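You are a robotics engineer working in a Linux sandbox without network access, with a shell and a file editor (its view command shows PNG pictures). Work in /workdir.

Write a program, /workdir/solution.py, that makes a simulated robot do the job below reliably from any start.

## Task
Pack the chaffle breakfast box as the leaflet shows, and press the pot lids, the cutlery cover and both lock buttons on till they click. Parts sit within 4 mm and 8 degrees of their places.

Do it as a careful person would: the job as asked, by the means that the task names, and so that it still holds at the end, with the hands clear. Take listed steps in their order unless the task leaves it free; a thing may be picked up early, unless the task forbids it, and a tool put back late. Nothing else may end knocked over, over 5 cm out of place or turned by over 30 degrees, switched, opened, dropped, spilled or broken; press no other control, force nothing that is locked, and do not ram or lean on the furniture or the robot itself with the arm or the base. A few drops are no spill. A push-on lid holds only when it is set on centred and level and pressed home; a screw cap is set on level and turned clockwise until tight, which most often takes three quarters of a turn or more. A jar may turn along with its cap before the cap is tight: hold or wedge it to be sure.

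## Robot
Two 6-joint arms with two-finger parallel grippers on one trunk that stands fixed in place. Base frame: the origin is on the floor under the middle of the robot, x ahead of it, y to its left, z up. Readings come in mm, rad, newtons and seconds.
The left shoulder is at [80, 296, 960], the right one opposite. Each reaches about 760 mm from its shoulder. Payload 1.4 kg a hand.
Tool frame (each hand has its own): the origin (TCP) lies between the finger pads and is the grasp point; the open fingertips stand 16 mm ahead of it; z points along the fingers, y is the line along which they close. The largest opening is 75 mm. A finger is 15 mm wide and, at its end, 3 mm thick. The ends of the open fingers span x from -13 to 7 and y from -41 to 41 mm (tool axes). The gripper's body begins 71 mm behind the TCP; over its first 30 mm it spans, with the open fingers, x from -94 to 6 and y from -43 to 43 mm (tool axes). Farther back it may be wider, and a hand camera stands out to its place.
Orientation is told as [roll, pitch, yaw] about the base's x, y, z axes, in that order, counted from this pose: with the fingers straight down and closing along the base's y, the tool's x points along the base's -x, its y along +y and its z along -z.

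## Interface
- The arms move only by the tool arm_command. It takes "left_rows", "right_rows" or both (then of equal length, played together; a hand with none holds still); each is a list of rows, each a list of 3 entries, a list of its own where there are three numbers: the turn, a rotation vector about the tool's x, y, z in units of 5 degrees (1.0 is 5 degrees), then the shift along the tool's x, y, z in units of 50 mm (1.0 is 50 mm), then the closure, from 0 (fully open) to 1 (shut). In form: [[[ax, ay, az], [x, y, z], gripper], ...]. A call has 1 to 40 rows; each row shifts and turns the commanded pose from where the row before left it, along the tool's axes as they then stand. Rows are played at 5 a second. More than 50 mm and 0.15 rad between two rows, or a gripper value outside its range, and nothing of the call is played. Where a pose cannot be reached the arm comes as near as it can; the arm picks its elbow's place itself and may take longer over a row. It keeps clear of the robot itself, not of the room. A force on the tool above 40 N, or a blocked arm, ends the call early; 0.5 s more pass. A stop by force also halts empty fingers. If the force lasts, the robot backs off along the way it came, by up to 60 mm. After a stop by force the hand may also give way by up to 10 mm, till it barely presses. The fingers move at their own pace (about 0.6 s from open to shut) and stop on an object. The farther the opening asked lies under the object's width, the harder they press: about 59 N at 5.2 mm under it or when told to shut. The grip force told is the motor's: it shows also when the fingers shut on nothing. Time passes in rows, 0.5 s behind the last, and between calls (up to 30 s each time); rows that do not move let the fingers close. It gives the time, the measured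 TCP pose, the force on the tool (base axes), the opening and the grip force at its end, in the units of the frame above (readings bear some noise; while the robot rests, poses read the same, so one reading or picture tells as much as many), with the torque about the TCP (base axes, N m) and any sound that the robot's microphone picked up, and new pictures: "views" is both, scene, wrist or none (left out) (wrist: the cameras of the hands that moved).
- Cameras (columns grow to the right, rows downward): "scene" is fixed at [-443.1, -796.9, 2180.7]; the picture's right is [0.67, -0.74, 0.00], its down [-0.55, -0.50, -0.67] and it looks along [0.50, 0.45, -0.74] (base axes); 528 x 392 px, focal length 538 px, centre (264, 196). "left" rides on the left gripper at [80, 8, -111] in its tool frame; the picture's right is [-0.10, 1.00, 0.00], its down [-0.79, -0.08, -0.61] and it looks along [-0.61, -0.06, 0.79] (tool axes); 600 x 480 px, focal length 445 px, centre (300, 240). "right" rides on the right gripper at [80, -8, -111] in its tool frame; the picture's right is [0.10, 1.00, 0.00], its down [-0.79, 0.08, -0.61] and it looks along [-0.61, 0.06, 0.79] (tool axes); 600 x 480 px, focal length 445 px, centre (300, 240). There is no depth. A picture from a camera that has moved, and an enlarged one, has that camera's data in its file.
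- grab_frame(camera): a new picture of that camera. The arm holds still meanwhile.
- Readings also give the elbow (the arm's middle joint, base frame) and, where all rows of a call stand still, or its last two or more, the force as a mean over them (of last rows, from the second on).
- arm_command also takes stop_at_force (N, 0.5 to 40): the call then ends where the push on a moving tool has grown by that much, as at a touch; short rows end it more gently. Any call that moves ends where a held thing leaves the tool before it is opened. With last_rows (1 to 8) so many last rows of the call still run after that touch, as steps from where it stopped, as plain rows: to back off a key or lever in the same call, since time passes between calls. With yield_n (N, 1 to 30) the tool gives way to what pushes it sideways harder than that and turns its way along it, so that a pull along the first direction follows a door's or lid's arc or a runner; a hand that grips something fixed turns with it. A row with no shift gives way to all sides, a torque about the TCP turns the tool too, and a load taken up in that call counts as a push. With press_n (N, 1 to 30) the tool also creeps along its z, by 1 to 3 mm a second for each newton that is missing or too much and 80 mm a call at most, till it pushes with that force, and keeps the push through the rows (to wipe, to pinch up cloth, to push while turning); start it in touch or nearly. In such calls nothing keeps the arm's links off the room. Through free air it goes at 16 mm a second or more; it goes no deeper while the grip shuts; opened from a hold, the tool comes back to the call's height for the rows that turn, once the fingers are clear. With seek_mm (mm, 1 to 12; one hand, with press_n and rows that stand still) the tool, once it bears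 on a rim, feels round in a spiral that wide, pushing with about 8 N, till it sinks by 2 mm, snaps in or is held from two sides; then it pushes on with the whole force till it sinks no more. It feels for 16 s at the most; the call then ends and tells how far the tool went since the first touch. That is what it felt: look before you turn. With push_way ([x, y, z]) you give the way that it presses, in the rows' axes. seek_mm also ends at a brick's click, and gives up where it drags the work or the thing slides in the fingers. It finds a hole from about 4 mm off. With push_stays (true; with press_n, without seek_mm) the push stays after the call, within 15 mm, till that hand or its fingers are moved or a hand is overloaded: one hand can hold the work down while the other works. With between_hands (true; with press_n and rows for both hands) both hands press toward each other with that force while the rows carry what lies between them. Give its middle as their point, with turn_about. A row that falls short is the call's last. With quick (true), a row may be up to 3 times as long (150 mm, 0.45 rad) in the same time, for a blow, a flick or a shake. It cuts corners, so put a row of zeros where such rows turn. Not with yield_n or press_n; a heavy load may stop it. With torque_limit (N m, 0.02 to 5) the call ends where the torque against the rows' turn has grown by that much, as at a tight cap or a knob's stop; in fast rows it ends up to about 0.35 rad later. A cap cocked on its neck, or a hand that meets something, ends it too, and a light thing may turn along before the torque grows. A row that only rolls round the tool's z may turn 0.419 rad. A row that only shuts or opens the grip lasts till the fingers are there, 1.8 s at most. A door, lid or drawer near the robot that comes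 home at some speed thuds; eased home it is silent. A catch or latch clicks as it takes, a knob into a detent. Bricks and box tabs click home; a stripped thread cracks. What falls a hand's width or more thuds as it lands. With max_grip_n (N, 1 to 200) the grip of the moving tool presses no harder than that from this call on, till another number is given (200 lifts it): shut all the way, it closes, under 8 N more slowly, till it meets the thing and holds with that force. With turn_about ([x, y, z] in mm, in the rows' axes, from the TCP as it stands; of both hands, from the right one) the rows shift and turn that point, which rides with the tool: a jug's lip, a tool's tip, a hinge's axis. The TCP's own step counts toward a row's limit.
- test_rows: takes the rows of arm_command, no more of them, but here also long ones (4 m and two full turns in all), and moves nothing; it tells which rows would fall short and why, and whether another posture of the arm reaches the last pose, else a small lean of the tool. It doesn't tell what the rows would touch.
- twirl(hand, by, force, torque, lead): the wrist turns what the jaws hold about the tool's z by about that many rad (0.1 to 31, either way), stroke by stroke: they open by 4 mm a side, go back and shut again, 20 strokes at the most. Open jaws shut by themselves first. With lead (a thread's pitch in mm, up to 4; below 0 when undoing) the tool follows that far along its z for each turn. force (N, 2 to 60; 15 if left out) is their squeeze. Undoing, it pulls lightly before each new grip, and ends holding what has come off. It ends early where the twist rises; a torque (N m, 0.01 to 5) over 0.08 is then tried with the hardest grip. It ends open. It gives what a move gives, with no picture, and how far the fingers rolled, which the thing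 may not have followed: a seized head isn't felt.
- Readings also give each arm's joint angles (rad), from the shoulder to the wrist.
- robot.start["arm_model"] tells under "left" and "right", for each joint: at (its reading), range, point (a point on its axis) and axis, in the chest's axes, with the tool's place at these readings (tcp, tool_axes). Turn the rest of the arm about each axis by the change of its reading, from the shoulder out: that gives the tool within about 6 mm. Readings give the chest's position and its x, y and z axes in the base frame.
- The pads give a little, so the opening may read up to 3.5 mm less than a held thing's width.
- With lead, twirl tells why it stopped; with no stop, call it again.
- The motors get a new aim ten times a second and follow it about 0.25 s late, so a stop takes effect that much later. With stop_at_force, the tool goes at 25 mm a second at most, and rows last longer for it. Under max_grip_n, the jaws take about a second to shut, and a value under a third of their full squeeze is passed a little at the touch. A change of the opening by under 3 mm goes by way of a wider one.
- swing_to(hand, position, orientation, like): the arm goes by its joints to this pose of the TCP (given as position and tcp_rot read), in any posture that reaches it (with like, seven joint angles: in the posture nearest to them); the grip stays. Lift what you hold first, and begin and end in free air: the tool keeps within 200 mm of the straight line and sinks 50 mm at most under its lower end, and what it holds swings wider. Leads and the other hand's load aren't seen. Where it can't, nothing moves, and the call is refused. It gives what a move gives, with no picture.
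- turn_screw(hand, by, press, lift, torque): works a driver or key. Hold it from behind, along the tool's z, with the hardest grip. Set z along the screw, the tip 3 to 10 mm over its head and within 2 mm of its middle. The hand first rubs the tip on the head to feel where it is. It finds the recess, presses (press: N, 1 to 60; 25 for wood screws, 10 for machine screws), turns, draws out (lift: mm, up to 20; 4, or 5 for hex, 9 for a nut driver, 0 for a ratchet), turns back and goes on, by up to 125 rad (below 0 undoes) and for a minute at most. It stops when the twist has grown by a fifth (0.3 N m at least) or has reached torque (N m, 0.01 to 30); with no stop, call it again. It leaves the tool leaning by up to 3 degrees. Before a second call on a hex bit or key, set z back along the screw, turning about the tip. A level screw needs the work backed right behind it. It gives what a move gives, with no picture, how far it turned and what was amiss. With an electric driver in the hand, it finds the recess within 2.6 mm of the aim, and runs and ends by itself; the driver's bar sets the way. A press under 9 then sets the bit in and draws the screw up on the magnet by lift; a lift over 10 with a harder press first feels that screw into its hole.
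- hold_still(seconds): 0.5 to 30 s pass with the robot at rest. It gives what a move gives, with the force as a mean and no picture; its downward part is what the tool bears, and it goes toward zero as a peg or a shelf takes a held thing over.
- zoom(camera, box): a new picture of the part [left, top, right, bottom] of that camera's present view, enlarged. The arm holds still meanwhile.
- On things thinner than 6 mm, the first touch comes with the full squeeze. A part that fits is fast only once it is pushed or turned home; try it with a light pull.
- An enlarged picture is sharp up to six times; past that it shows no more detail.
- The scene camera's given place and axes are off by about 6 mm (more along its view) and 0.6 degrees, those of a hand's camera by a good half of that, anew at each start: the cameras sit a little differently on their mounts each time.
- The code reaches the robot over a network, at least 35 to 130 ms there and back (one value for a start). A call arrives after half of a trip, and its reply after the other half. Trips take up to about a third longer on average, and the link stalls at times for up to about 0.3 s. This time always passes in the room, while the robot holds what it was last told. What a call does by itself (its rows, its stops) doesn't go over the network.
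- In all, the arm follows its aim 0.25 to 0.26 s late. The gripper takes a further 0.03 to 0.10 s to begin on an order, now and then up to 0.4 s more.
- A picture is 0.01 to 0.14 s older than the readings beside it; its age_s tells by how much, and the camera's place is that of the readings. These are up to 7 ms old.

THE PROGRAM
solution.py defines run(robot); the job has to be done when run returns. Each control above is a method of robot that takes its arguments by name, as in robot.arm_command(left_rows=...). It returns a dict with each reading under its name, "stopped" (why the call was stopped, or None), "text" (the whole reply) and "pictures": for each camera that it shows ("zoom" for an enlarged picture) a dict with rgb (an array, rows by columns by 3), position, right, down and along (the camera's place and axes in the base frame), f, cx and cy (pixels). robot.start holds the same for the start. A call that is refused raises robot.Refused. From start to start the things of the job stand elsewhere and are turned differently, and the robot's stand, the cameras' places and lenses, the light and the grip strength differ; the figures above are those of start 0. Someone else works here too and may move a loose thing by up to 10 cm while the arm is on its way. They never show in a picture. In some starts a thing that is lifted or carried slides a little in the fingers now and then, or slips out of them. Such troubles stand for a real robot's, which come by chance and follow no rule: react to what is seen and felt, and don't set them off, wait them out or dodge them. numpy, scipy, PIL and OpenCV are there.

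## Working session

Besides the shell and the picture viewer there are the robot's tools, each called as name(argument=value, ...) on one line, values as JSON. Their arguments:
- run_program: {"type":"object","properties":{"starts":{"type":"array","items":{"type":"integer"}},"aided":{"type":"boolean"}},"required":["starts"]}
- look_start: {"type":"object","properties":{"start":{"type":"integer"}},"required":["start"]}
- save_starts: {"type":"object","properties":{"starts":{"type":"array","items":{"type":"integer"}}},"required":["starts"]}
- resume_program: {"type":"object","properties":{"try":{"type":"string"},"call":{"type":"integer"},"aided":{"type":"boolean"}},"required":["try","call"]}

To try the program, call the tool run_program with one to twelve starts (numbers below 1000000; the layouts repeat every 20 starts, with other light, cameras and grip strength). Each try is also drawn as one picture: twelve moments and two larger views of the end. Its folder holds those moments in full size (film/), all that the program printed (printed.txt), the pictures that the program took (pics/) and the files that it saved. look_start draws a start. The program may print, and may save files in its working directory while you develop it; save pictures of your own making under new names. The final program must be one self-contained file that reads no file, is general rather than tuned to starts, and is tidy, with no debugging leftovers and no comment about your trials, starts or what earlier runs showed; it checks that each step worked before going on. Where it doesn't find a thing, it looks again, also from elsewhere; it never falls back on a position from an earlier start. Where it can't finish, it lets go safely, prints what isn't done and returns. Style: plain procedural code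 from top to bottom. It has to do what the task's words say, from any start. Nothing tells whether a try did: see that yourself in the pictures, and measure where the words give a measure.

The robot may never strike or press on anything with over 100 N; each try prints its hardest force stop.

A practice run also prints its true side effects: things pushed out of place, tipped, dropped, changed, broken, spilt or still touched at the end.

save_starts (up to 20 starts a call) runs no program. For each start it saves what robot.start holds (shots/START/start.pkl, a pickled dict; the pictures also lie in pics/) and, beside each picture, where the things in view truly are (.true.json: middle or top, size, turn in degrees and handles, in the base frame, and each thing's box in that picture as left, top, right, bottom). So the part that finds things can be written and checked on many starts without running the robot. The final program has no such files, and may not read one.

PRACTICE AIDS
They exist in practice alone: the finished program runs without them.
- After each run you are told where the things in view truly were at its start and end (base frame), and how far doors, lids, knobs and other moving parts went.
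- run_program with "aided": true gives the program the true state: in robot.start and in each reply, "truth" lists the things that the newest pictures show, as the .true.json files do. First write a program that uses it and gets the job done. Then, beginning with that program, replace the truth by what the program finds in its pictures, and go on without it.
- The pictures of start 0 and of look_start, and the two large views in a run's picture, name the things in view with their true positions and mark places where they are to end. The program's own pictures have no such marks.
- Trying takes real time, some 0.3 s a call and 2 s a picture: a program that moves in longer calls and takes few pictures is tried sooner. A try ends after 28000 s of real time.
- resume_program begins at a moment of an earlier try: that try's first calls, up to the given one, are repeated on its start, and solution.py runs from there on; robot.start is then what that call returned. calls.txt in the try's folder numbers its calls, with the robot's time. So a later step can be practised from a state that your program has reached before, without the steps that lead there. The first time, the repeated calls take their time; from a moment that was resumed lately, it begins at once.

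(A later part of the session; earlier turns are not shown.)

View /tmp/m.png

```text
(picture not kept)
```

```bash
cd /workdir; sed -n 1,282p src/h_grips.py
```

```text
# ---------------------------------------------------------------- choosing grips

PAD = np.array([(x, 0, z) for z in np.arange(14, -11, -2.5) for x in np.arange(3, max(-13, 0.92 * z - 19), -2.5)])
FACE_CENTRE = np.array([100, 70])


def pinch(width, corners, enough, frame=np.eye(4), merit=0.):
    """Two opposite faces of a part, across the y of a frame; enough is the area (mm2) that holds well."""
    face = np.zeros(2 * FACE_CENTRE[::-1], np.float32)
    cv2.fillConvexPoly(face, cv2.convexHull(np.round(corners + FACE_CENTRE).astype(np.int32)), 1)
    return dict(width=width, face=cv2.blur(face, (3, 3)), points=cv2.findNonZero(face)[:, 0] - FACE_CENTRE,
                enough=enough, frame=frame, merit=merit)


def area(x0, x1, z0, z1):
    return block(x0, x1, 0, 0, z0, z1)[:, ::2]


def lying_pinch(height, length, thick):
    """Across the height of a plate that has fallen over."""
    return pinch(height, area(-length / 2, length / 2, -thick / 2, thick / 2), 10 * thick, shift(z=height / 2) @ about(0, np.pi / 2), -1.)


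PINCHES = {
    'long divider': [pinch(3, area(-77, 77, 2, 53), 200), lying_pinch(54, 150, 6)],
    'short divider': [pinch(3, area(-50, 50, 2, 53), 200), lying_pinch(54, 96, 6)],
    'chaffle': [pinch(12.8, 43 * np.c_[np.cos(np.linspace(0, np.pi)), np.sin(np.linspace(0, np.pi))], 170), lying_pinch(46.4, 12, 9)],
    'ice pack': [pinch(24, area(-41, 41, 5, 50), 120), lying_pinch(53, 80, 13), pinch(24, area(-43, 43, 47, 53), 120, merit=-8.)],
    'sausage': [pinch(19.8, area(-36, 36, 8, 12), 50)],
    'syrup pot': [pinch(38.2, area(-2, 2, 1, 37), 70)], 'cheese pot': [pinch(38.2, area(-2, 2, 1, 37), 70)],
    'pot lid': [pinch(45.2, area(-2, 2, 1, 9), 32)], 'button': [pinch(20, area(-2, 2, 1, 12), 42)],
    'fork': [pinch(10.8, area(-65, 18, 2, 8), 50)], 'spoon': [pinch(10.8, area(-65, 18, 2, 8), 50)],
    'cover': [pinch(57.2, area(-78, 78, 1, 11), 90)],
    'lid': [pinch(49.6, area(-75, 75, 5, 16), 100)] + [pinch(2.6, area(-40, 40, 5, 16), 100, shift(y=y), -2.) for y in (-23.5, 23.5)],
    'box': [pinch(9.5, area(-4.7, 4.7, 25, 54), 130, shift(y=s * 78.1)) for s in (1, -1)]
    + [pinch(2.5, area(30 * e, 95 * e, 30, 61), 220, shift(y=s * 81.5)) for s in (1, -1) for e in (1, -1)]}
SLANTED = {'long divider': 1., 'short divider': 1., 'chaffle': 1.2, 'ice pack': 1.2, 'sausage': 0.8,
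           'lid': 0.3, 'cover': 0.15, 'fork': 0.4, 'spoon': 0.4}
DROPS = {'sausage': (0, 8), 'ice pack': (0, 26), 'fork': (8.5, 12), 'spoon': (8.5, 12), 'chaffle': (0, 8)}
RELEASE = {'fork': 3, 'spoon': 3}
LEVEL_MERIT = np.array([-np.inf, 0, 1.4, 2.3, 2.8, 3.])
HOVER = 45.


def shape_grips(name, which, tools):
    """Centres tool poses, in the part's frame, between the faces of their pinches and tells how well they hold.

    A tool may come at a slant; 'grip' is its pose once the part has turned into the fingers.
    A grip is 'sound' if the part may be lifted with it.
    """
    count = len(tools)
    out = dict(which=which, tool=tools.copy(), grip=tools.copy(), sound=np.zeros(count, bool),
               span=np.zeros(count), width=np.zeros(count), mark=np.zeros(count))
    for k, faces in enumerate(PINCHES[name]):
        these = which == k
        local = inverse(faces['frame']) @ tools[these]
        pads, sign = apply(local, PAD), np.sign(local[:, 1, 1])
        across = local[:, :3, 1] * sign[:, None]
        reaches, areas, middle = [], [], 0
        for s in (1, -1):
            way = (s * faces['width'] / 2 - pads[..., 1]) / across[:, 1:2]
            hits = pads[..., ::2] + way[..., None] * across[:, None, ::2]
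            touch = lookup(faces['face'], hits + FACE_CENTRE)
            reaches.append(np.where(touch > 0.3, s * way, -200).max(1, initial=-200))
            areas.append(touch.sum(1) * 6.25)
            middle = middle + (touch * hits[..., 0]).sum(1) / (2 * touch.sum(1) + 1e-6)
        local[:, :3, 3] += across * (reaches[0] - reaches[1])[:, None] / 2
        slant, hold = np.arccos(np.minimum(across[:, 1], 1)), np.minimum(*areas) / faces['enough']
        square = screw(np.c_[0 * across, unit(np.cross(across, [0, 1, 0])) * slant[:, None]]) @ local
        square[:, :3, 3] = local[:, :3, 3] * [1, 0, 1]
        lever = abs(middle - apply(inverse(faces['frame']), [KINDS[name]['middle']])[0, 0])
        out['tool'][these], out['grip'][these] = faces['frame'] @ local, faces['frame'] @ square
        out['span'][these], out['width'][these] = sum(reaches), faces['width']
        out['sound'][these] = (hold > 0.6) & (slant < (0.08 if 'divider' in name else 0.22))
        out['mark'][these] = np.where((hold > 0.25) & (slant < SLANTED.get(name, 0) + 0.01),
                                      faces['merit'] + 4 * np.minimum(hold, 1) - lever / 30 - 3 * slant, -np.inf)
    return out


def some_of(table, rows):
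    return {key: column[rows] for key, column in table.items()}


def together(*tables):
    return {key: np.concatenate([table[key] for table in tables]) for key in tables[0]}


def best_of(table, count=None):
    order = np.argsort(-table['mark'])
    return some_of(table, order[np.isfinite(table['mark'][order])][:count])


def spots_on(name, which):
    """Poses on the upper faces of pinches."""
    spots = np.zeros((len(which), 4, 4))
    for k, faces in enumerate(PINCHES[name]):
        x, z = faces['points'][RANDOM.integers(len(faces['points']), size=(2, (which == k).sum()))].T
        spots[which == k] = faces['frame'] @ shift(x[:, 0], 0, z.max(1))
    return spots


def pad_spots(count):
    return shift(*-PAD[RANDOM.integers(len(PAD) // 2, size=count)].T)


def square_grips(name, count):
    """Grips that come square to the faces."""
    which = RANDOM.integers(len(PINCHES[name]), size=count)
    turns = about(1, np.pi + RANDOM.uniform(-1.3, 1.3, count) * RANDOM.choice([0.3, 1], count)) @ about(2, RANDOM.choice([0, np.pi], count))
    return shape_grips(name, which, spots_on(name, which) @ turns @ pad_spots(count))


def slanting_grips(hand, part, count=20000):
    """Grips that come from where the arm can reach."""
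    name, away, batches = part['kind'], (centre_of(part) - shoulder(hand))[:2], []
    least = np.arcsin(np.clip((norm(away) - 600) / 240, 0, 0.75))
    while len(batches) < 15 and sum(np.isfinite(batch['mark']).sum() for batch in batches) < 1500:
        which = RANDOM.integers(len(PINCHES[name]), size=count)
        yaw, lean, roll = RANDOM.uniform([-1.3, least, -2.1], [1.3, 1.3, 2.1], (count, 3)).T
        yaw = np.arctan2(away[1], away[0]) + yaw * RANDOM.choice([0.4, 1], count)
        tools, spots = about(2, yaw) @ about(1, -lean) @ about(2, roll) @ about(1, np.pi), part['pose'] @ spots_on(name, which)
        tools[:, :3, 3] = spots[:, :3, 3]
        good = np.flatnonzero(abs((tools[:, :3, 1] * spots[:, :3, 1]).sum(1)) > np.cos(SLANTED[name]))
        tools, which = tools[good] @ pad_spots(len(good)), which[good]
        good = np.flatnonzero(tools[:, 2, 3] + (tools[:, 2, :3] @ np.vstack(BODY + CAMERA).T).min(1) > TABLE + 2)
        good = good[comfort(hand, tools[good]) > 0][:3000]
        batches.append(shape_grips(name, which[good], inverse(part['pose']) @ tools[good]))
    return together(*batches)


def comfort(hand, tools, q=None):
    """How easily the arm takes tool poses: 1 with room to spare, below 0 where it cannot."""
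    q = solve_joints(hand, tools) if q is None else q
    reach = 516 * (np.cos(0.115) - np.cos((np.nan_to_num(q[..., 2]) - 0.24) / 2))
    return np.minimum(np.minimum(joint_room(hand, q) / 0.15, reach / 20), 1)


def rate(hand, tools, openings, worth, maps, lift):
    """Marks for tool poses at which to take or leave a part, coming from and going to a height above."""
    shape = tools.shape[:-2]
    tools, openings, worth = tools.reshape(-1, 4, 4), np.broadcast_to(openings, shape).ravel(), np.broadcast_to(worth, shape).ravel()
    marks, worth = np.full(len(tools), -np.inf), worth - np.arccos(np.clip(-tools[:, 2, 2], -1, 1)) ** 2
    some = np.flatnonzero(np.isfinite(worth) & (tools[:, 2, 2] < -0.25))
    for height in (lift, 0):
        q = solve_joints(hand, shift(z=height) @ tools[some])
        ease = comfort(hand, None, q)
        worth[some] += ease
        some, q = some[ease > 0.1], q[ease > 0.1]
    marks[some] = worth[some] + LEVEL_MERIT[clearance(tools[some], openings[some], maps)] - 0.12 * abs(q - true_joints(hand))[:, 5]
    cramped = (norm((tools[some, :3, 3] - shoulder(hand))[:, :2]) < 370) | (tools[some, 0] @ [86, 0, -120, 1] < 215) | (tools[some, 0, 3] < 290)
    cramped &= np.isfinite(marks[some])
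    marks[some[cramped][body_gap(hand, q[cramped]) < 0]] = -np.inf
    for tool in ARMS[hand]['shunned']:
        marks[some] -= 2 * np.exp(-(norm(tools[some, :2, 3] - tool[:2, 3]) / 40) ** 2 - ((tools[some, :3, :3] - tool[:3, :3]) ** 2).sum((1, 2)) / 0.3)
    return marks.reshape(shape)


def spin_of(name, numbers):
    """Turns about a part's spin axis, chosen by numbers from 0 to 1."""
    shape = KINDS[name]
    angles = {2: 2 * np.pi * numbers, 0: 0.7 * (2 * numbers - 1) * abs(2 * numbers - 1), None: 0 * numbers}[shape['spin']]
    return shift(*shape['middle']) @ about(shape['spin'] or 0, angles) @ shift(*-shape['middle'])


def taking(part, maps):
    """The task of picking a part up. A way of doing it: the spin of the grip about the part, and the opening."""
    name, spares = part['kind'], (5, 7) if part.get('on') is WORLD['box'] else (7, 29)

    def tools_for(grips, ways):
        return (part['pose'] @ spin_of(name, ways[:, 0]) @ grips['tool'][:, None],
                np.minimum(grips['span'][:, None] + np.interp(ways[:, 1], (0, 1), spares), FULL_OPENING))

    def judge(hand, grips, ways):
        tools, openings = tools_for(grips, ways)
        tipping = abs((part['pose'] @ (grips['tool'] - grips['grip']))[:, 2, 1:2])
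        return rate(hand, tools, openings, -(6 if 'divider' in name else 0 if name == 'sausage' else 3) * tipping - openings / 60, maps, HOVER)
    return dict(key='take', judge=judge, tools=tools_for, size=2, count=4 if KINDS[name]['spin'] is None else 40)


def seating(part, seat, maps):
    """The task of setting a part into its seat. A way of doing it: its spin, its end for end, the height to let go from."""
    name, lift = part['kind'], max(25., TABLE + RIM + 14 - seat[2, 3])

    def drop_for(ways):
        return np.interp(ways[:, 2], (0.23, 1), DROPS.get(name, (0, 0)))

    def poses_for(ways):
        return seat @ about(2, np.pi * (ways[:, 1] > 0.5) * KINDS[name]['flip']) @ spin_of(name, ways[:, 0])

    def judge(hand, grips, ways):
        tools = shift(z=drop_for(ways)) @ poses_for(ways) @ grips['grip'][:, None]
        worth = -0.15 * drop_for(ways) - 3 * (ways[:, 1] > 0.5) * (name == 'lid')
        return rate(hand, tools, grips['width'][:, None] + (0 if name in RELEASE else 4), worth, maps, lift)
    return dict(key='leave', judge=judge, drop=drop_for, poses=poses_for, size=3, lift=lift,
                count=40 if KINDS[name]['spin'] is not None else 12 if name in DROPS else 4)


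def parking(part, maps, hands, reserved=(), tilt=(0, 0, 0)):
    """The task of standing a part on a free spot within reach of one of the hands.

    A way of doing it: turn, place, height to let go from, and the share of a tilt (a rotation vector) that is used, either way.
    """
    shape, here = KINDS[part['kind']], centre_of(part)[:2]
    taken = np.where(WORLD['table'], maps[0], 2 * TABLE)
    stamp(taken, reserved)
    room = cv2.distanceTransform((taken < TABLE + 2).astype(np.uint8), cv2.DIST_L2, 3)
    spots = np.argwhere(room[::5, ::5] > 16 + shape['size'][1] / 2) * 5 + ORIGIN
    spots = spots[np.argsort(np.min([np.maximum(norm(spots - shoulder(h)[:2]), 480) for h in hands], 0) + norm(spots - here) / 5)[:2500]]

    def drop_for(ways):
        return np.interp(ways[:, 2], (0.8, 1), (0, 6))

    def poses_for(ways):
        x, y = spots[(ways[:, 1] % 1 * len(spots)).astype(int)].T
        turns = about(2, 2 * np.pi * ways[:, 0]) @ screw(np.outer(2 * ways[:, 3] - 1, [0, 0, 0, *tilt]))
        return shift(x, y, TABLE - apply(turns, shape['hull'])[..., 2].min(1)) @ turns

    def judge(hand, grips, ways):
        poses = poses_for(ways)
        free = room[cells(apply(poses, EDGE_CLOUDS[part['kind']]))].min(1)
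        far = np.min([norm(poses[:, :2, 3] - shoulder(h)[:2]) for h in hands], 0)
        worth = np.where(free > 14, np.minimum(free, 35) / 12 - 3, -np.inf) - np.maximum(far - 480, 0) / 30 - norm(poses[:, :2, 3] - here) / 400
        worth = worth - 1.5 * drop_for(ways) - 15 * norm(np.array(tilt)) * abs(2 * ways[:, 3] - 1)
        return rate(hand, shift(z=drop_for(ways)) @ poses @ grips['grip'][:, None], grips['width'][:, None] + 10, worth, maps, HOVER)
    return dict(key='leave', judge=judge, drop=drop_for, poses=poses_for, size=4, lift=HOVER, count=280)


def with_task(hand, grips, task, known=None, more=1):
    """The grips that serve for a task as well, each with its best way of doing it; known ways are varied."""
    count = task['count'] * more
    ways = (RANDOM.permuted(np.indices((count, task['size']))[0], axis=0) + RANDOM.random((count, task['size']))) / count
    if known is not None:
        picked = known[RANDOM.integers(len(known), size=count // 3)]
        ways = np.vstack([known[:2], picked + RANDOM.normal(size=picked.shape) * RANDOM.choice([0.015, 0.1], picked.shape), ways[:count // 4 + 1]])
    marks = task['judge'](hand, grips, ways)
    return best_of({**grips, 'mark': grips['mark'] + marks.max(1), task['key']: ways[marks.argmax(1)]})


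def improved(hand, name, grips, tasks, rounds=3):
    """Of the grips and of variations of the best, those that serve for all the tasks, the best first."""
    grips = best_of(grips)
    for task in tasks:
        grips = with_task(hand, grips, task)
    for turn in range(rounds if len(grips['mark']) else 0):
        parents = some_of(grips, (RANDOM.random(200) ** 2 * min(len(grips['mark']), 16)).astype(int))
        slanting = abs(parents['tool'] - parents['grip']).max((1, 2)) > 0.005
        moves = RANDOM.normal(size=(200, 6)) * [5, 0, 3, 0.1, 0.16, 0.1] * RANDOM.choice([0.25, 1], (200, 1)) * 0.8 ** turn
        moves[~slanting, 3::2] = 0
        children = shape_grips(name, parents['which'], parents['tool'] @ screw(moves))
        children = best_of(some_of(children, children['sound'] >= parents['sound']))
        for task in tasks:
            children = with_task(hand, children, task, grips[task['key']][:8])
        grips = best_of(together(grips, children))
    return grips


def top_mark(grips):
    return grips['mark'].max(initial=-np.inf)


def sound_first(grips):
    return some_of(grips, grips['sound']) if grips['sound'].any() else grips


def picks(hand, part, maps):
    """The ways for a hand to get hold of a part, the best first; only the sound ones if there are any."""
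    name, task = part['kind'], taking(part, maps)
    grips = sound_first(improved(hand, name, square_grips(name, 300 if KINDS[name]['spin'] is not None else 1500), [task]))
    if name in SLANTED and not (top_mark(grips) > 7 and grips['sound'][0]):
        grips = best_of(together(grips, improved(hand, name, slanting_grips(hand, part), [task], rounds=8)))
    return sound_first(grips)


def leavings(hand, name, task):
    """The grips with which a hand can set a part down, the best first."""
    return sound_first(improved(hand, name, square_grips(name, 20000 // max(task['count'], 25)), [task], rounds=2))


# ---------------------------------------------------------------- passing a part from hand to hand
```

```bash
cd /workdir; for r in runs/03[0-9]_* runs/04*; do grep -h "because" $r/printed.txt | sed -E 's/trying again at [0-9]+ s, because //; s/row [0-9]+//; s/[0-9]+ N/N/; s/(left|right) (arm|hand)/X/g' | cut -c1-110 | sort -u; done | sort | uniq -c | sort -rn | head -60; ls -d runs/03[0-9]_* runs/04* | wc -l; grep -l "left the tool\|is not in the .* hand" runs/03[0-9]_*/printed.txt runs/04*/printed.txt | while read f; do echo $f; grep "left the tool\|is not in the .* hand" $f | cut -c1-230; tail -1 $f | cut -c1-60; done
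```

```text
      6 the cheese pot is not where it was
      6 the button is not where it was
      5 the box is not where it was
      4 the X stopped: stopped in  (X): the held thing left the tool; the commanded pose is now the measured one
      3 the short divider sits askew
      3 the pot lid is not where it was
      2 the syrup pot is not where it was
      2 the short divider is not where it was
      2 the lid is not where it was
      2 the fingers met something beside the button
      2 the chaffle is not where it was
      2 the X stopped: out of reach
      2 the X did not get the chaffle
      2 something is in the way of the button
      1 there is no way to set the chaffle down
      1 the stand came up with the long divider
      1 the short divider has shifted
      1 the short divider does not go in
      1 the long divider sits askew
      1 the long divider is not where it was
      1 the long divider has slid in the fingers
      1 the ice pack is not to be seen in the hand
      1 the ice pack is not in the X
      1 the ice pack has slid in the fingers
      1 the fingers met something beside the syrup pot
      1 the fingers met something beside the pot lid
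      1 the fingers did not shut on the short divider
      1 the fingers did not shut on the fork
      1 the cover is not where it was
      1 the cheese pot sits askew
      1 the chaffle has slid in the fingers
      1 the chaffle does not go in
      1 the box is not to be seen
      1 the X stopped: stopped in  (X): the force on the tool passed its limit at N (the readings are from after the s
      1 the X stopped: out of reach, approached as far as the arm can:  (row 1: the arm would meet the robot's body; s
      1 the X stopped: out of reach, approached as far as the arm can:  (row 15: the arm would meet the robot's body; 
      1 the X cannot go straight there
      1 stopped, because there is no way to set the chaffle down
      1 stopped, because the short divider does not go in
      1 stopped, because the fingers did not shut on the fork
      1 stopped, because the box is not to be seen
      1 stopped, because no hand can get hold of the short divider
      1 stopped, because no free way for the X
      1 no hand can get hold of the short divider
      1 no grip serves for the spoon
      1 no free way for the X
82
runs/036_start106/printed.txt
trying again at 629 s, because the ice pack is not in the left hand
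the job is done
runs/037_start127/printed.txt
trying again at 920 s, because the right arm stopped: stopped in row 3 (right hand): the held thing left the tool; the commanded pose is now the measured one
not done: button, button, fork, spoon, cover
runs/037_start137/printed.txt
trying again at 1102 s, because the right arm stopped: stopped in row 1 (right hand): the held thing left the tool; the commanded pose is now the measured one
not done: fork, spoon, cover
runs/040_start204/printed.txt
trying again at 512 s, because the left arm stopped: stopped in row 3 (left hand): the held thing left the tool; the commanded pose is now the measured one
the job is done
runs/040_start219/printed.txt
trying again at 176 s, because the right arm stopped: stopped in row 9 (right hand): the held thing left the tool; the commanded pose is now the measured one
the job is done
```

```bash
cd /workdir; sed -n 140,318p src/i_observing.py; cat dev/solution_dev.py; cat dev/dry.py
```

```text
def find_in_hand(part, views, enough=0.7):
    """Whether a part is seen between the fingers; finds it there if it has slid or turned."""
    update_held()
    shape, tool = KINDS[part['kind']], tool_pose(part['hand'])
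    loose = prior_at(part['pose'], inverse(part['grasp'])[:3, 3], tool, 12, 1.2, 12, 2, 20, 2)
    unmoved, best = fit_part(part, views, gripped(part)), fit_part(part, views, loose, (16, 12, 8, 5, 3, 2, 2))
    if max(unmoved[2], best[2]) < enough:
        moves = RANDOM.normal(size=(1200, 6)) * [9, 0.5, 9, 0.02, 0.3, 0.02] * RANDOM.choice([0.4, 1, 2], (1200, 1))
        starts, spread = tool @ screw(moves) @ part['grasp'], adjoint(inverse(part['grasp'])) * [4, 0.5, 4, 0.02, 0.1, 0.02]
        hunted = hunt(shape, starts, views, [hunting_maps(view, shape) for view in views], spread)[0]
        for start in [*hunted[:9:3], *starts[abs(moves[:, 4]) < 0.25][:10 * len(views)]]:
            best = max(best, fit_part(part, views, loose, (16, 12, 8, 5, 3, 2, 2), start), key=lambda fit: fit[2] * min(fit[3], 40))
            if best[2] > enough + 0.05:
                break
    if best[2] > max(unmoved[2] + (0.04 if len(views) > 1 else 0.2), 0.48):
        part['grasp'] = inverse(tool) @ best[0]
    return max(unmoved[2], best[2]) > 0.48


def watch(hand, points, busy, hiding):
    """A picture of points from beside the other arm, which takes the given joint angles meanwhile; none if it cannot be had."""
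    maps, other, middle = relief(), OTHER[hand], points.mean(0)
    q = np.vstack([true_joints(hand), camera_choices(hand, middle, (200, 450), maps)])
    for angles in busy:
        q = q[arm_gap(hand, q, angles) > 38]
    if not len(q):
        return []
    seen, rays = in_sight(hand, q, points)
    across = norm(np.cross(unit(rays.mean(1)), unit(middle - (tool_pose(other) @ mount(other))[:3, 3])))
    sideways = abs(unit(rays.mean(1)) @ tool_pose(other)[:3, 1])
    marks = 0.7 * across + 0.5 * sideways - norm(rays.mean(1)) / 400 - 0.15 * effort(hand, q) + 0.2 * (effort(hand, q) == 0)
    some = np.argsort(-marks - 3 * seen.mean(1) + RANDOM.normal(size=len(q)) * 0.3 * (effort(hand, q) > 0))[:60]
    solids = hiding + arm_solids(links(other, true_joints(other)), ARMS[other]['opening'])
    shown = [(seen[k] & ~hidden(points, points[0] - rays[k, 0], solids)).mean() for k in some]
    q = q[some[np.argsort(-marks[some] - 3 * np.array(shown))]]
    if effort(hand, q[0]) == 0:
        return [take(hand)]
    try:
        return [look_from(hand, q, maps)]
    except Setback:
        return []


def table_corners():
    return [f(np.argwhere(WORLD['table']), 0) + ORIGIN for f in (np.min, np.max)]


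def look_ahead(hand, part, tool, maps):
    """A picture of a part, not too flat, from a pose that differs no more than need be from that of a tool."""
    moves = RANDOM.normal(size=(900, 6)) * [40, 40, 25, 0.25, 0.25, 0.25] * np.linspace(0, 1.8, 900)[:, None]
    turns = screw(moves * [0, 0, 0, 1, 1, 1])
    q = solve_joints(hand, shift(*(tool[:3, 3] + moves[:, :3]).T) @ turns @ shift(*-tool[:3, 3]) @ tool)
    good = np.flatnonzero(joint_room(hand, q) > 0.004)
    good = good[(headroom(hand, q[good], maps) > 3.9) & (body_gap(hand, q[good]) > 0)]
    if not len(good):
        return take(hand)
    points = apply(part['pose'], KINDS[part['kind']]['cloud']) + [0, 0, 1]
    seen, rays = in_sight(hand, q[good], points)
    marks = 1.5 * np.minimum(-unit(rays.mean(1))[:, 2], 0.45) - norm(moves[good] / [400, 400, 400, 2.5, 2.5, 2.5])
    some, others = np.argsort(-marks - np.minimum(seen.mean(1), 0.75))[:150:3], around(part)
    shown = np.array([(seen[k] & ~hidden(points, points[0] - rays[k, 0], others)).mean() for k in some])
    return look_from(hand, q[good[some[np.argsort(-marks[some] - np.minimum(shown, 0.75))]]], maps)


def over_box(point):
    return (abs(apply(inverse(WORLD['box']['pose']), [point])[0, :2]) < [111, 83]).all()


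def fit_anyhow(shape, pose, views, others):
    """Fits a part that is free to lean; of the poses that leave it alike, the most upright is taken."""
    middle = apply(pose, [shape['middle']])[0]
    prior = prior_at(pose, shape['middle'], np.eye(4), 10, 10, 10, 12, 12, 12)
    poses = track(shape, pose, best_views(views, middle, 6), prior, (14, 10, 7, 5, 3, 2, 2), solids_of(near(middle, others)))[0] @ shape['alike']
    return poses[poses[:, 2, 2].round(3).argmax()]


def find_anyhow(name, views, low, high):
    """Poses that a part may have if it leans or lies on other things."""
    shape, others = KINDS[name], standing()
    maps = [hunting_maps(view, shape, solids_of([p for p in others if KINDS[p['kind']]['colour'] == shape['colour']])) for view in views]
    points, shown, seen = RANDOM.uniform([*low, TABLE + 5], [*high, TABLE + 100], (80000, 3)), 0, 1
    for view, (colour, free) in zip(views, maps):
        u = pixels(view, apply(inverse(view['pose']), points)) + 1
        shown, seen = shown + lookup(free, u) * lookup(colour, u), seen + lookup(free, u)
    points = points[np.argsort(-shown / seen)[:int(shape['size'][0] * 3)]]
    points = points[RANDOM.integers(len(points), size=6000)] + RANDOM.normal(size=(6000, 3)) * 0.08 * shape['size'][0] * [1, 1, 0.3]
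    leans = RANDOM.normal(size=(6000, 6)) * [0, 0, 0, 1, 1, 0] * RANDOM.choice([0.1, 0.6], (6000, 1))
    poses = screw(leans) @ about(2, RANDOM.uniform(0, 2 * np.pi, 6000)) @ shape['rests'][RANDOM.integers(len(shape['rests']), size=6000)]
    poses = shift(*(points - apply(poses, [shape['middle']])[:, 0]).T) @ poses
    spread = adjoint(shift(*shape['middle'])) * [6, 6, 6, 0.15, 0.15, 0.15]
    return [fit_anyhow(shape, hunt(shape, some, views, maps, spread, 7, 8)[0][0], views, others) for some in np.split(poses, 6)]


def search(name, views, low, high, guesses):
    """The credit and the pose of a part that may be on a stretch of the table, in a seat of the box, or near one of some poses."""
    shape, box = KINDS[name], WORLD['box']
    pose, _, support, count, _ = fit_part(box, best_views(views, centre_of(box)), resting(box, 3, 2, 0.2))
    if support > 0.6 and count > 150:
        follow(box, pose)
    others, seats = standing(), [box['pose'] @ seat for what, on, seat in STEPS if what == name and on == 'box']
    poses = [fit_flat(shape, seat, best_views(views, seat[:3, 3]), near(seat[:3, 3], others))[0] for seat in seats]
    best = likeliest(shape, poses + [pose for pose in find(name, views, low, high) if not over_box(pose[:3, 3])], views, others)
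    if best[0] < 0.8:
        poses = find_anyhow(name, views, low, high) + guesses + [fit_anyhow(shape, pose, views, others) for pose in guesses]
        loose = likeliest(shape, poses, views, others)
        best = loose if loose[0] > best[0] + 0.04 else best
    return best


def look_closer(name, pose, views, steep=0.5):
    """Close pictures of a part, from ways that differ from those of the views so far; steep is the weight of looking down."""
    points, maps, more = apply(pose, KINDS[name]['cloud']) + [0, 0, 1], relief(extra=moved(pose, KINDS[name]['solids'])), []
    middle, others = points.mean(0), solids_of(near(pose[:3, 3], standing(), 200))
    hands = sorted([hand for hand in SIDE if not ARMS[hand]['part']], key=lambda hand: norm(middle - shoulder(hand)))
    for hand in hands[:1] * 2 + hands[-1:]:
        q = camera_choices(hand, middle, (210, 380), maps)
        if len(q):
            seen, rays = in_sight(hand, q, points)
            ways = [unit(middle - view['pose'][:3, 3]) for view in best_views(views + more, middle, 4)] + [np.array([0, 0, 1.])]
            marks = norm(unit(rays.mean(1))[:, None] - ways).min(1) - steep * unit(rays.mean(1))[:, 2] - norm(rays.mean(1)) / 500
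            some = np.argsort(-marks - 3 * seen.mean(1))[:60]
            shown = np.array([(seen[k] & ~hidden(points, points[0] - rays[k, 0], others)).mean() for k in some])
            with contextlib.suppress(Setback):
                more.append(look_from(hand, q[some[np.argsort(-marks[some] - shown)]], maps))
    return more


def surroundings(part):
    return [np.clip(centre_of(part)[:2] + way, *table_corners()) for way in (-140, 140)]


def check_around(part):
    """Looks whether the things around a part still stand where they did."""
    views = survey(*surroundings(part))
    for other in near(centre_of(part), standing(), 280):
        if not other.get('on') and other['kind'] not in ('rack', 'board'):
            support, count = fit_widely(other, best_views(views, centre_of(other)) or views, resting(other), other['pose'])[2:4]
            other['lost'] = support < 0.4 and count > 40


def refit_riders(part, views):
    """Fits what sits loosely on a part, each by itself, and notes which are not there any more."""
    for rider in [rider for rider in riders(part) if not rider.get('done')]:
        pose, _, support, count, _ = fit_widely(rider, views, resting(rider, 3, 3, 1), rider['pose'])
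        rider['lost'] = support < 0.5 and count > 25
        if support > 0.5:
            follow(rider, pose)


def look_for_bearer(part):
    """Finds a part that bears others, and tells of those whether they are still on it."""
    for _ in range(3):
        views = best_views(survey(*surroundings(part), 3), centre_of(part), 4)
        if views and (find_again(part, views, 15) or find_again(part, views, 70) or fit_part(part, views, resting(part))[2] > 0.55):
            return refit_riders(part, views)
    if part['kind'] != 'stand':
        raise Setback(f'the {part["kind"]} is not to be seen')


def look_for(part):
    """Finds a part that is not where it was: first nearby, then all over the table. What is doubtful is looked at closer."""
    name, stretches = part['kind'], [(*table_corners(), 2)] * 2
    if name in ('box', 'stand') or riders(part):
        return look_for_bearer(part)
    guesses = [] if part['pose'] is None else [part['pose']]
    for low, high, times in [(*surroundings(part), 3)] + stretches if guesses else stretches:
        part['pose'], views = None, survey(low, high, times)
        mark, pose = search(name, views, low - 40, high + 40, guesses)
        if 0.3 < mark < 0.75:
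            views += look_closer(name, pose, views)
            mark, pose = search(name, views, pose[:2, 3] - 90, pose[:2, 3] + 90, guesses + [pose])
        if mark > 0.5:
            part.update(pose=pose, found=True)
            stands = [p for p in near(centre_of(part), standing(), 70) if p['kind'] == 'stand' and 'divider' in name and pose[2, 2] > 0.9]
            part['on'] = WORLD['box'] if over_box(centre_of(part)) else stands[0] if stands else None
            return None
    raise Setback(f'the {name} is not to be seen')
import sys; sys.path.insert(0,'/workdir/dev'); import drv
def run(robot): drv.main(robot)
"""kinematic dry run of the planner: python3 dry.py state.pkl [v]"""
import sys; sys.path.insert(0,'/workdir/dev')
from u import *
import functools,traceback
OUT=[]; W={}
def tdesc(t): return 'l%.0f'%np.degrees(np.arccos(-t[2,2]))
def send(hand,path=(),rest=0,closing=0,**o):
    arm=ARMS[hand]; path=list(path); W['t']+=0.6+0.2*(len(path)+rest)
    if path: arm['aim']=path[-1]; arm['q']=path[-1].copy()
    want=(1-arm['closure'])*75; arm['opening']=max(want,W.get(hand,0)) if want<0.1 else want
core.STICTION=0*core.STICTION; core.send=send; core.take=lambda h:dict(hand=h); core.resync=lambda h:None
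def observe(views,things): core.update_held(); return {h:np.eye(4) for h in SIDE},[1.]*len(things)
core.observe=observe; core.find_in_hand=lambda p,v,*a:True; core.look_for_bearer=lambda p:None; core.fit_widely=lambda p,*a,**k:(p['pose'],0,1.,99,[]); core.fit_part=lambda p,*a,**k:(p['pose'],0,1.,99,[])
def press(h,g,p,heard): WORLD["heard"]+=1; return 0.
core.press=press; core.came_along=lambda *a:False
def wrap(name,f):
    o=getattr(core,name)
    def g(*a,**k): f(*a,**k); return o(*a,**k)
    setattr(core,name,g)
def on_grab(h,p,g): W[h]=g['width'][0]; OUT.append('g%s%s%s%s'%(h[0].upper(),tdesc(p['pose']@g['tool'][0]),'' if g['sound'][0] else '~%.0f'%np.degrees(norm(unscrew(inverse(g['grip'][0])@g['tool'][0])[3:])),'w%d'%g['which'][0] if g['which'][0] and p['kind']!='box' else ''))
def on_ho(p,plan): W[OTHER[p['hand']]]=plan['taken']['width'][0]; OUT.append('HO')
wrap('grab',on_grab); wrap('hand_over',on_ho)
wrap('set_down',lambda p,t,w,b=None:OUT.append(('seat' if b else 'park')+tdesc(t['poses'](w)[0]@inverse(p['grasp']))+('d%.0f'%t['drop'](w)[0] if t['drop'](w)[0]>.5 else '')))
wrap('drag',lambda h,t,l,p:OUT.append('drag%.0f/%.0f'%(norm((p-l['pose'])[:2,3]),unscrew(inverse(l['pose'])@p)[5]/DEG)))
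wrap('recover',lambda t:OUT.append('!!'+str(t)+'!!'))
_ti=core.tip_in
def tip_in(h,p,P,g,m):
    t0=tool_pose(h); r=_ti(h,p,P,g,m); OUT.append('<tip none>' if r is None else '<tip l%.0f r%.0f->%.0f at%s->%s move%s back%.0f->%.0f>'%(np.degrees(np.arccos(-r[0][2,2])),np.degrees(np.arcsin(t0[2,1])),np.degrees(np.arcsin(r[0][2,1])),g['grip'][0][:3,3].round(),r[1][:3,3].round(),(r[0]-t0)[:3,3].round(),core.backing(p['kind'],g['grip'][0]),core.backing(p['kind'],r[1]))); return r
core.tip_in=tip_in
_route=core.route
def route(hand,goal,maps):
    r=_route(hand,goal,maps)
    if r is None:
        q=np.array([true_joints(hand),goal]); OUT.append('<noroute %s %s head%s gap%s body%s>'%(hand,sys._getframe(2).f_code.co_name,headroom(hand,q,maps).round(),arm_gap(hand,q).round(),body_gap(hand,q).round()))
    return r
core.route=route
core.print=lambda *a:None; core.look_for=lambda p:OUT.append('LOOK'); wrap('draw_near',lambda p:OUT.append('draw'))
def dry(f):
    reset(); load_state(f); W['t']=0; t0=time.process_time()
    for h,a in ARMS.items(): a.update(q=read_joints(h,home(h)),sag=np.zeros(6),opening=75.); a['aim']=a['q'].copy()
    for p in PARTS:
        if 'divider' in p['kind']: p['on']=[s for s in PARTS if s['kind']=='stand'][0]
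    res=[]; [s.setdefault('place',s['pose']) for s in PARTS if s['kind']=='stand']
    try:
        for k,(fn,a) in enumerate([(core.bring_box_near,('  ',))]+[(core.do_step,s) for s in STEPS]):
            OUT.clear(); OUT.append('%d%s:'%(k-1,a[0][:2] if a else ''))
            try: core.persist(fn,*a,tries=4)
            finally: res.append(' '.join(OUT))
    except Setback as e: res.append('FAILED '+str(e))
    except Exception: res.append(traceback.format_exc()[-600:])
    if 'v' not in sys.argv: res=[r for r in res if len(r.split())>3 or '~' in r or 'FAIL' in r]
    print(f.split('/')[-2][-7:],'t%.0f cpu%.0f'%(W['t'],time.process_time()-t0),' | '.join(res),flush=True)
if __name__=='__main__':
    for s in sys.argv[1].split(','): dry(__import__('glob').glob('/workdir/states/start%s/state.pkl'%s)[0])
```

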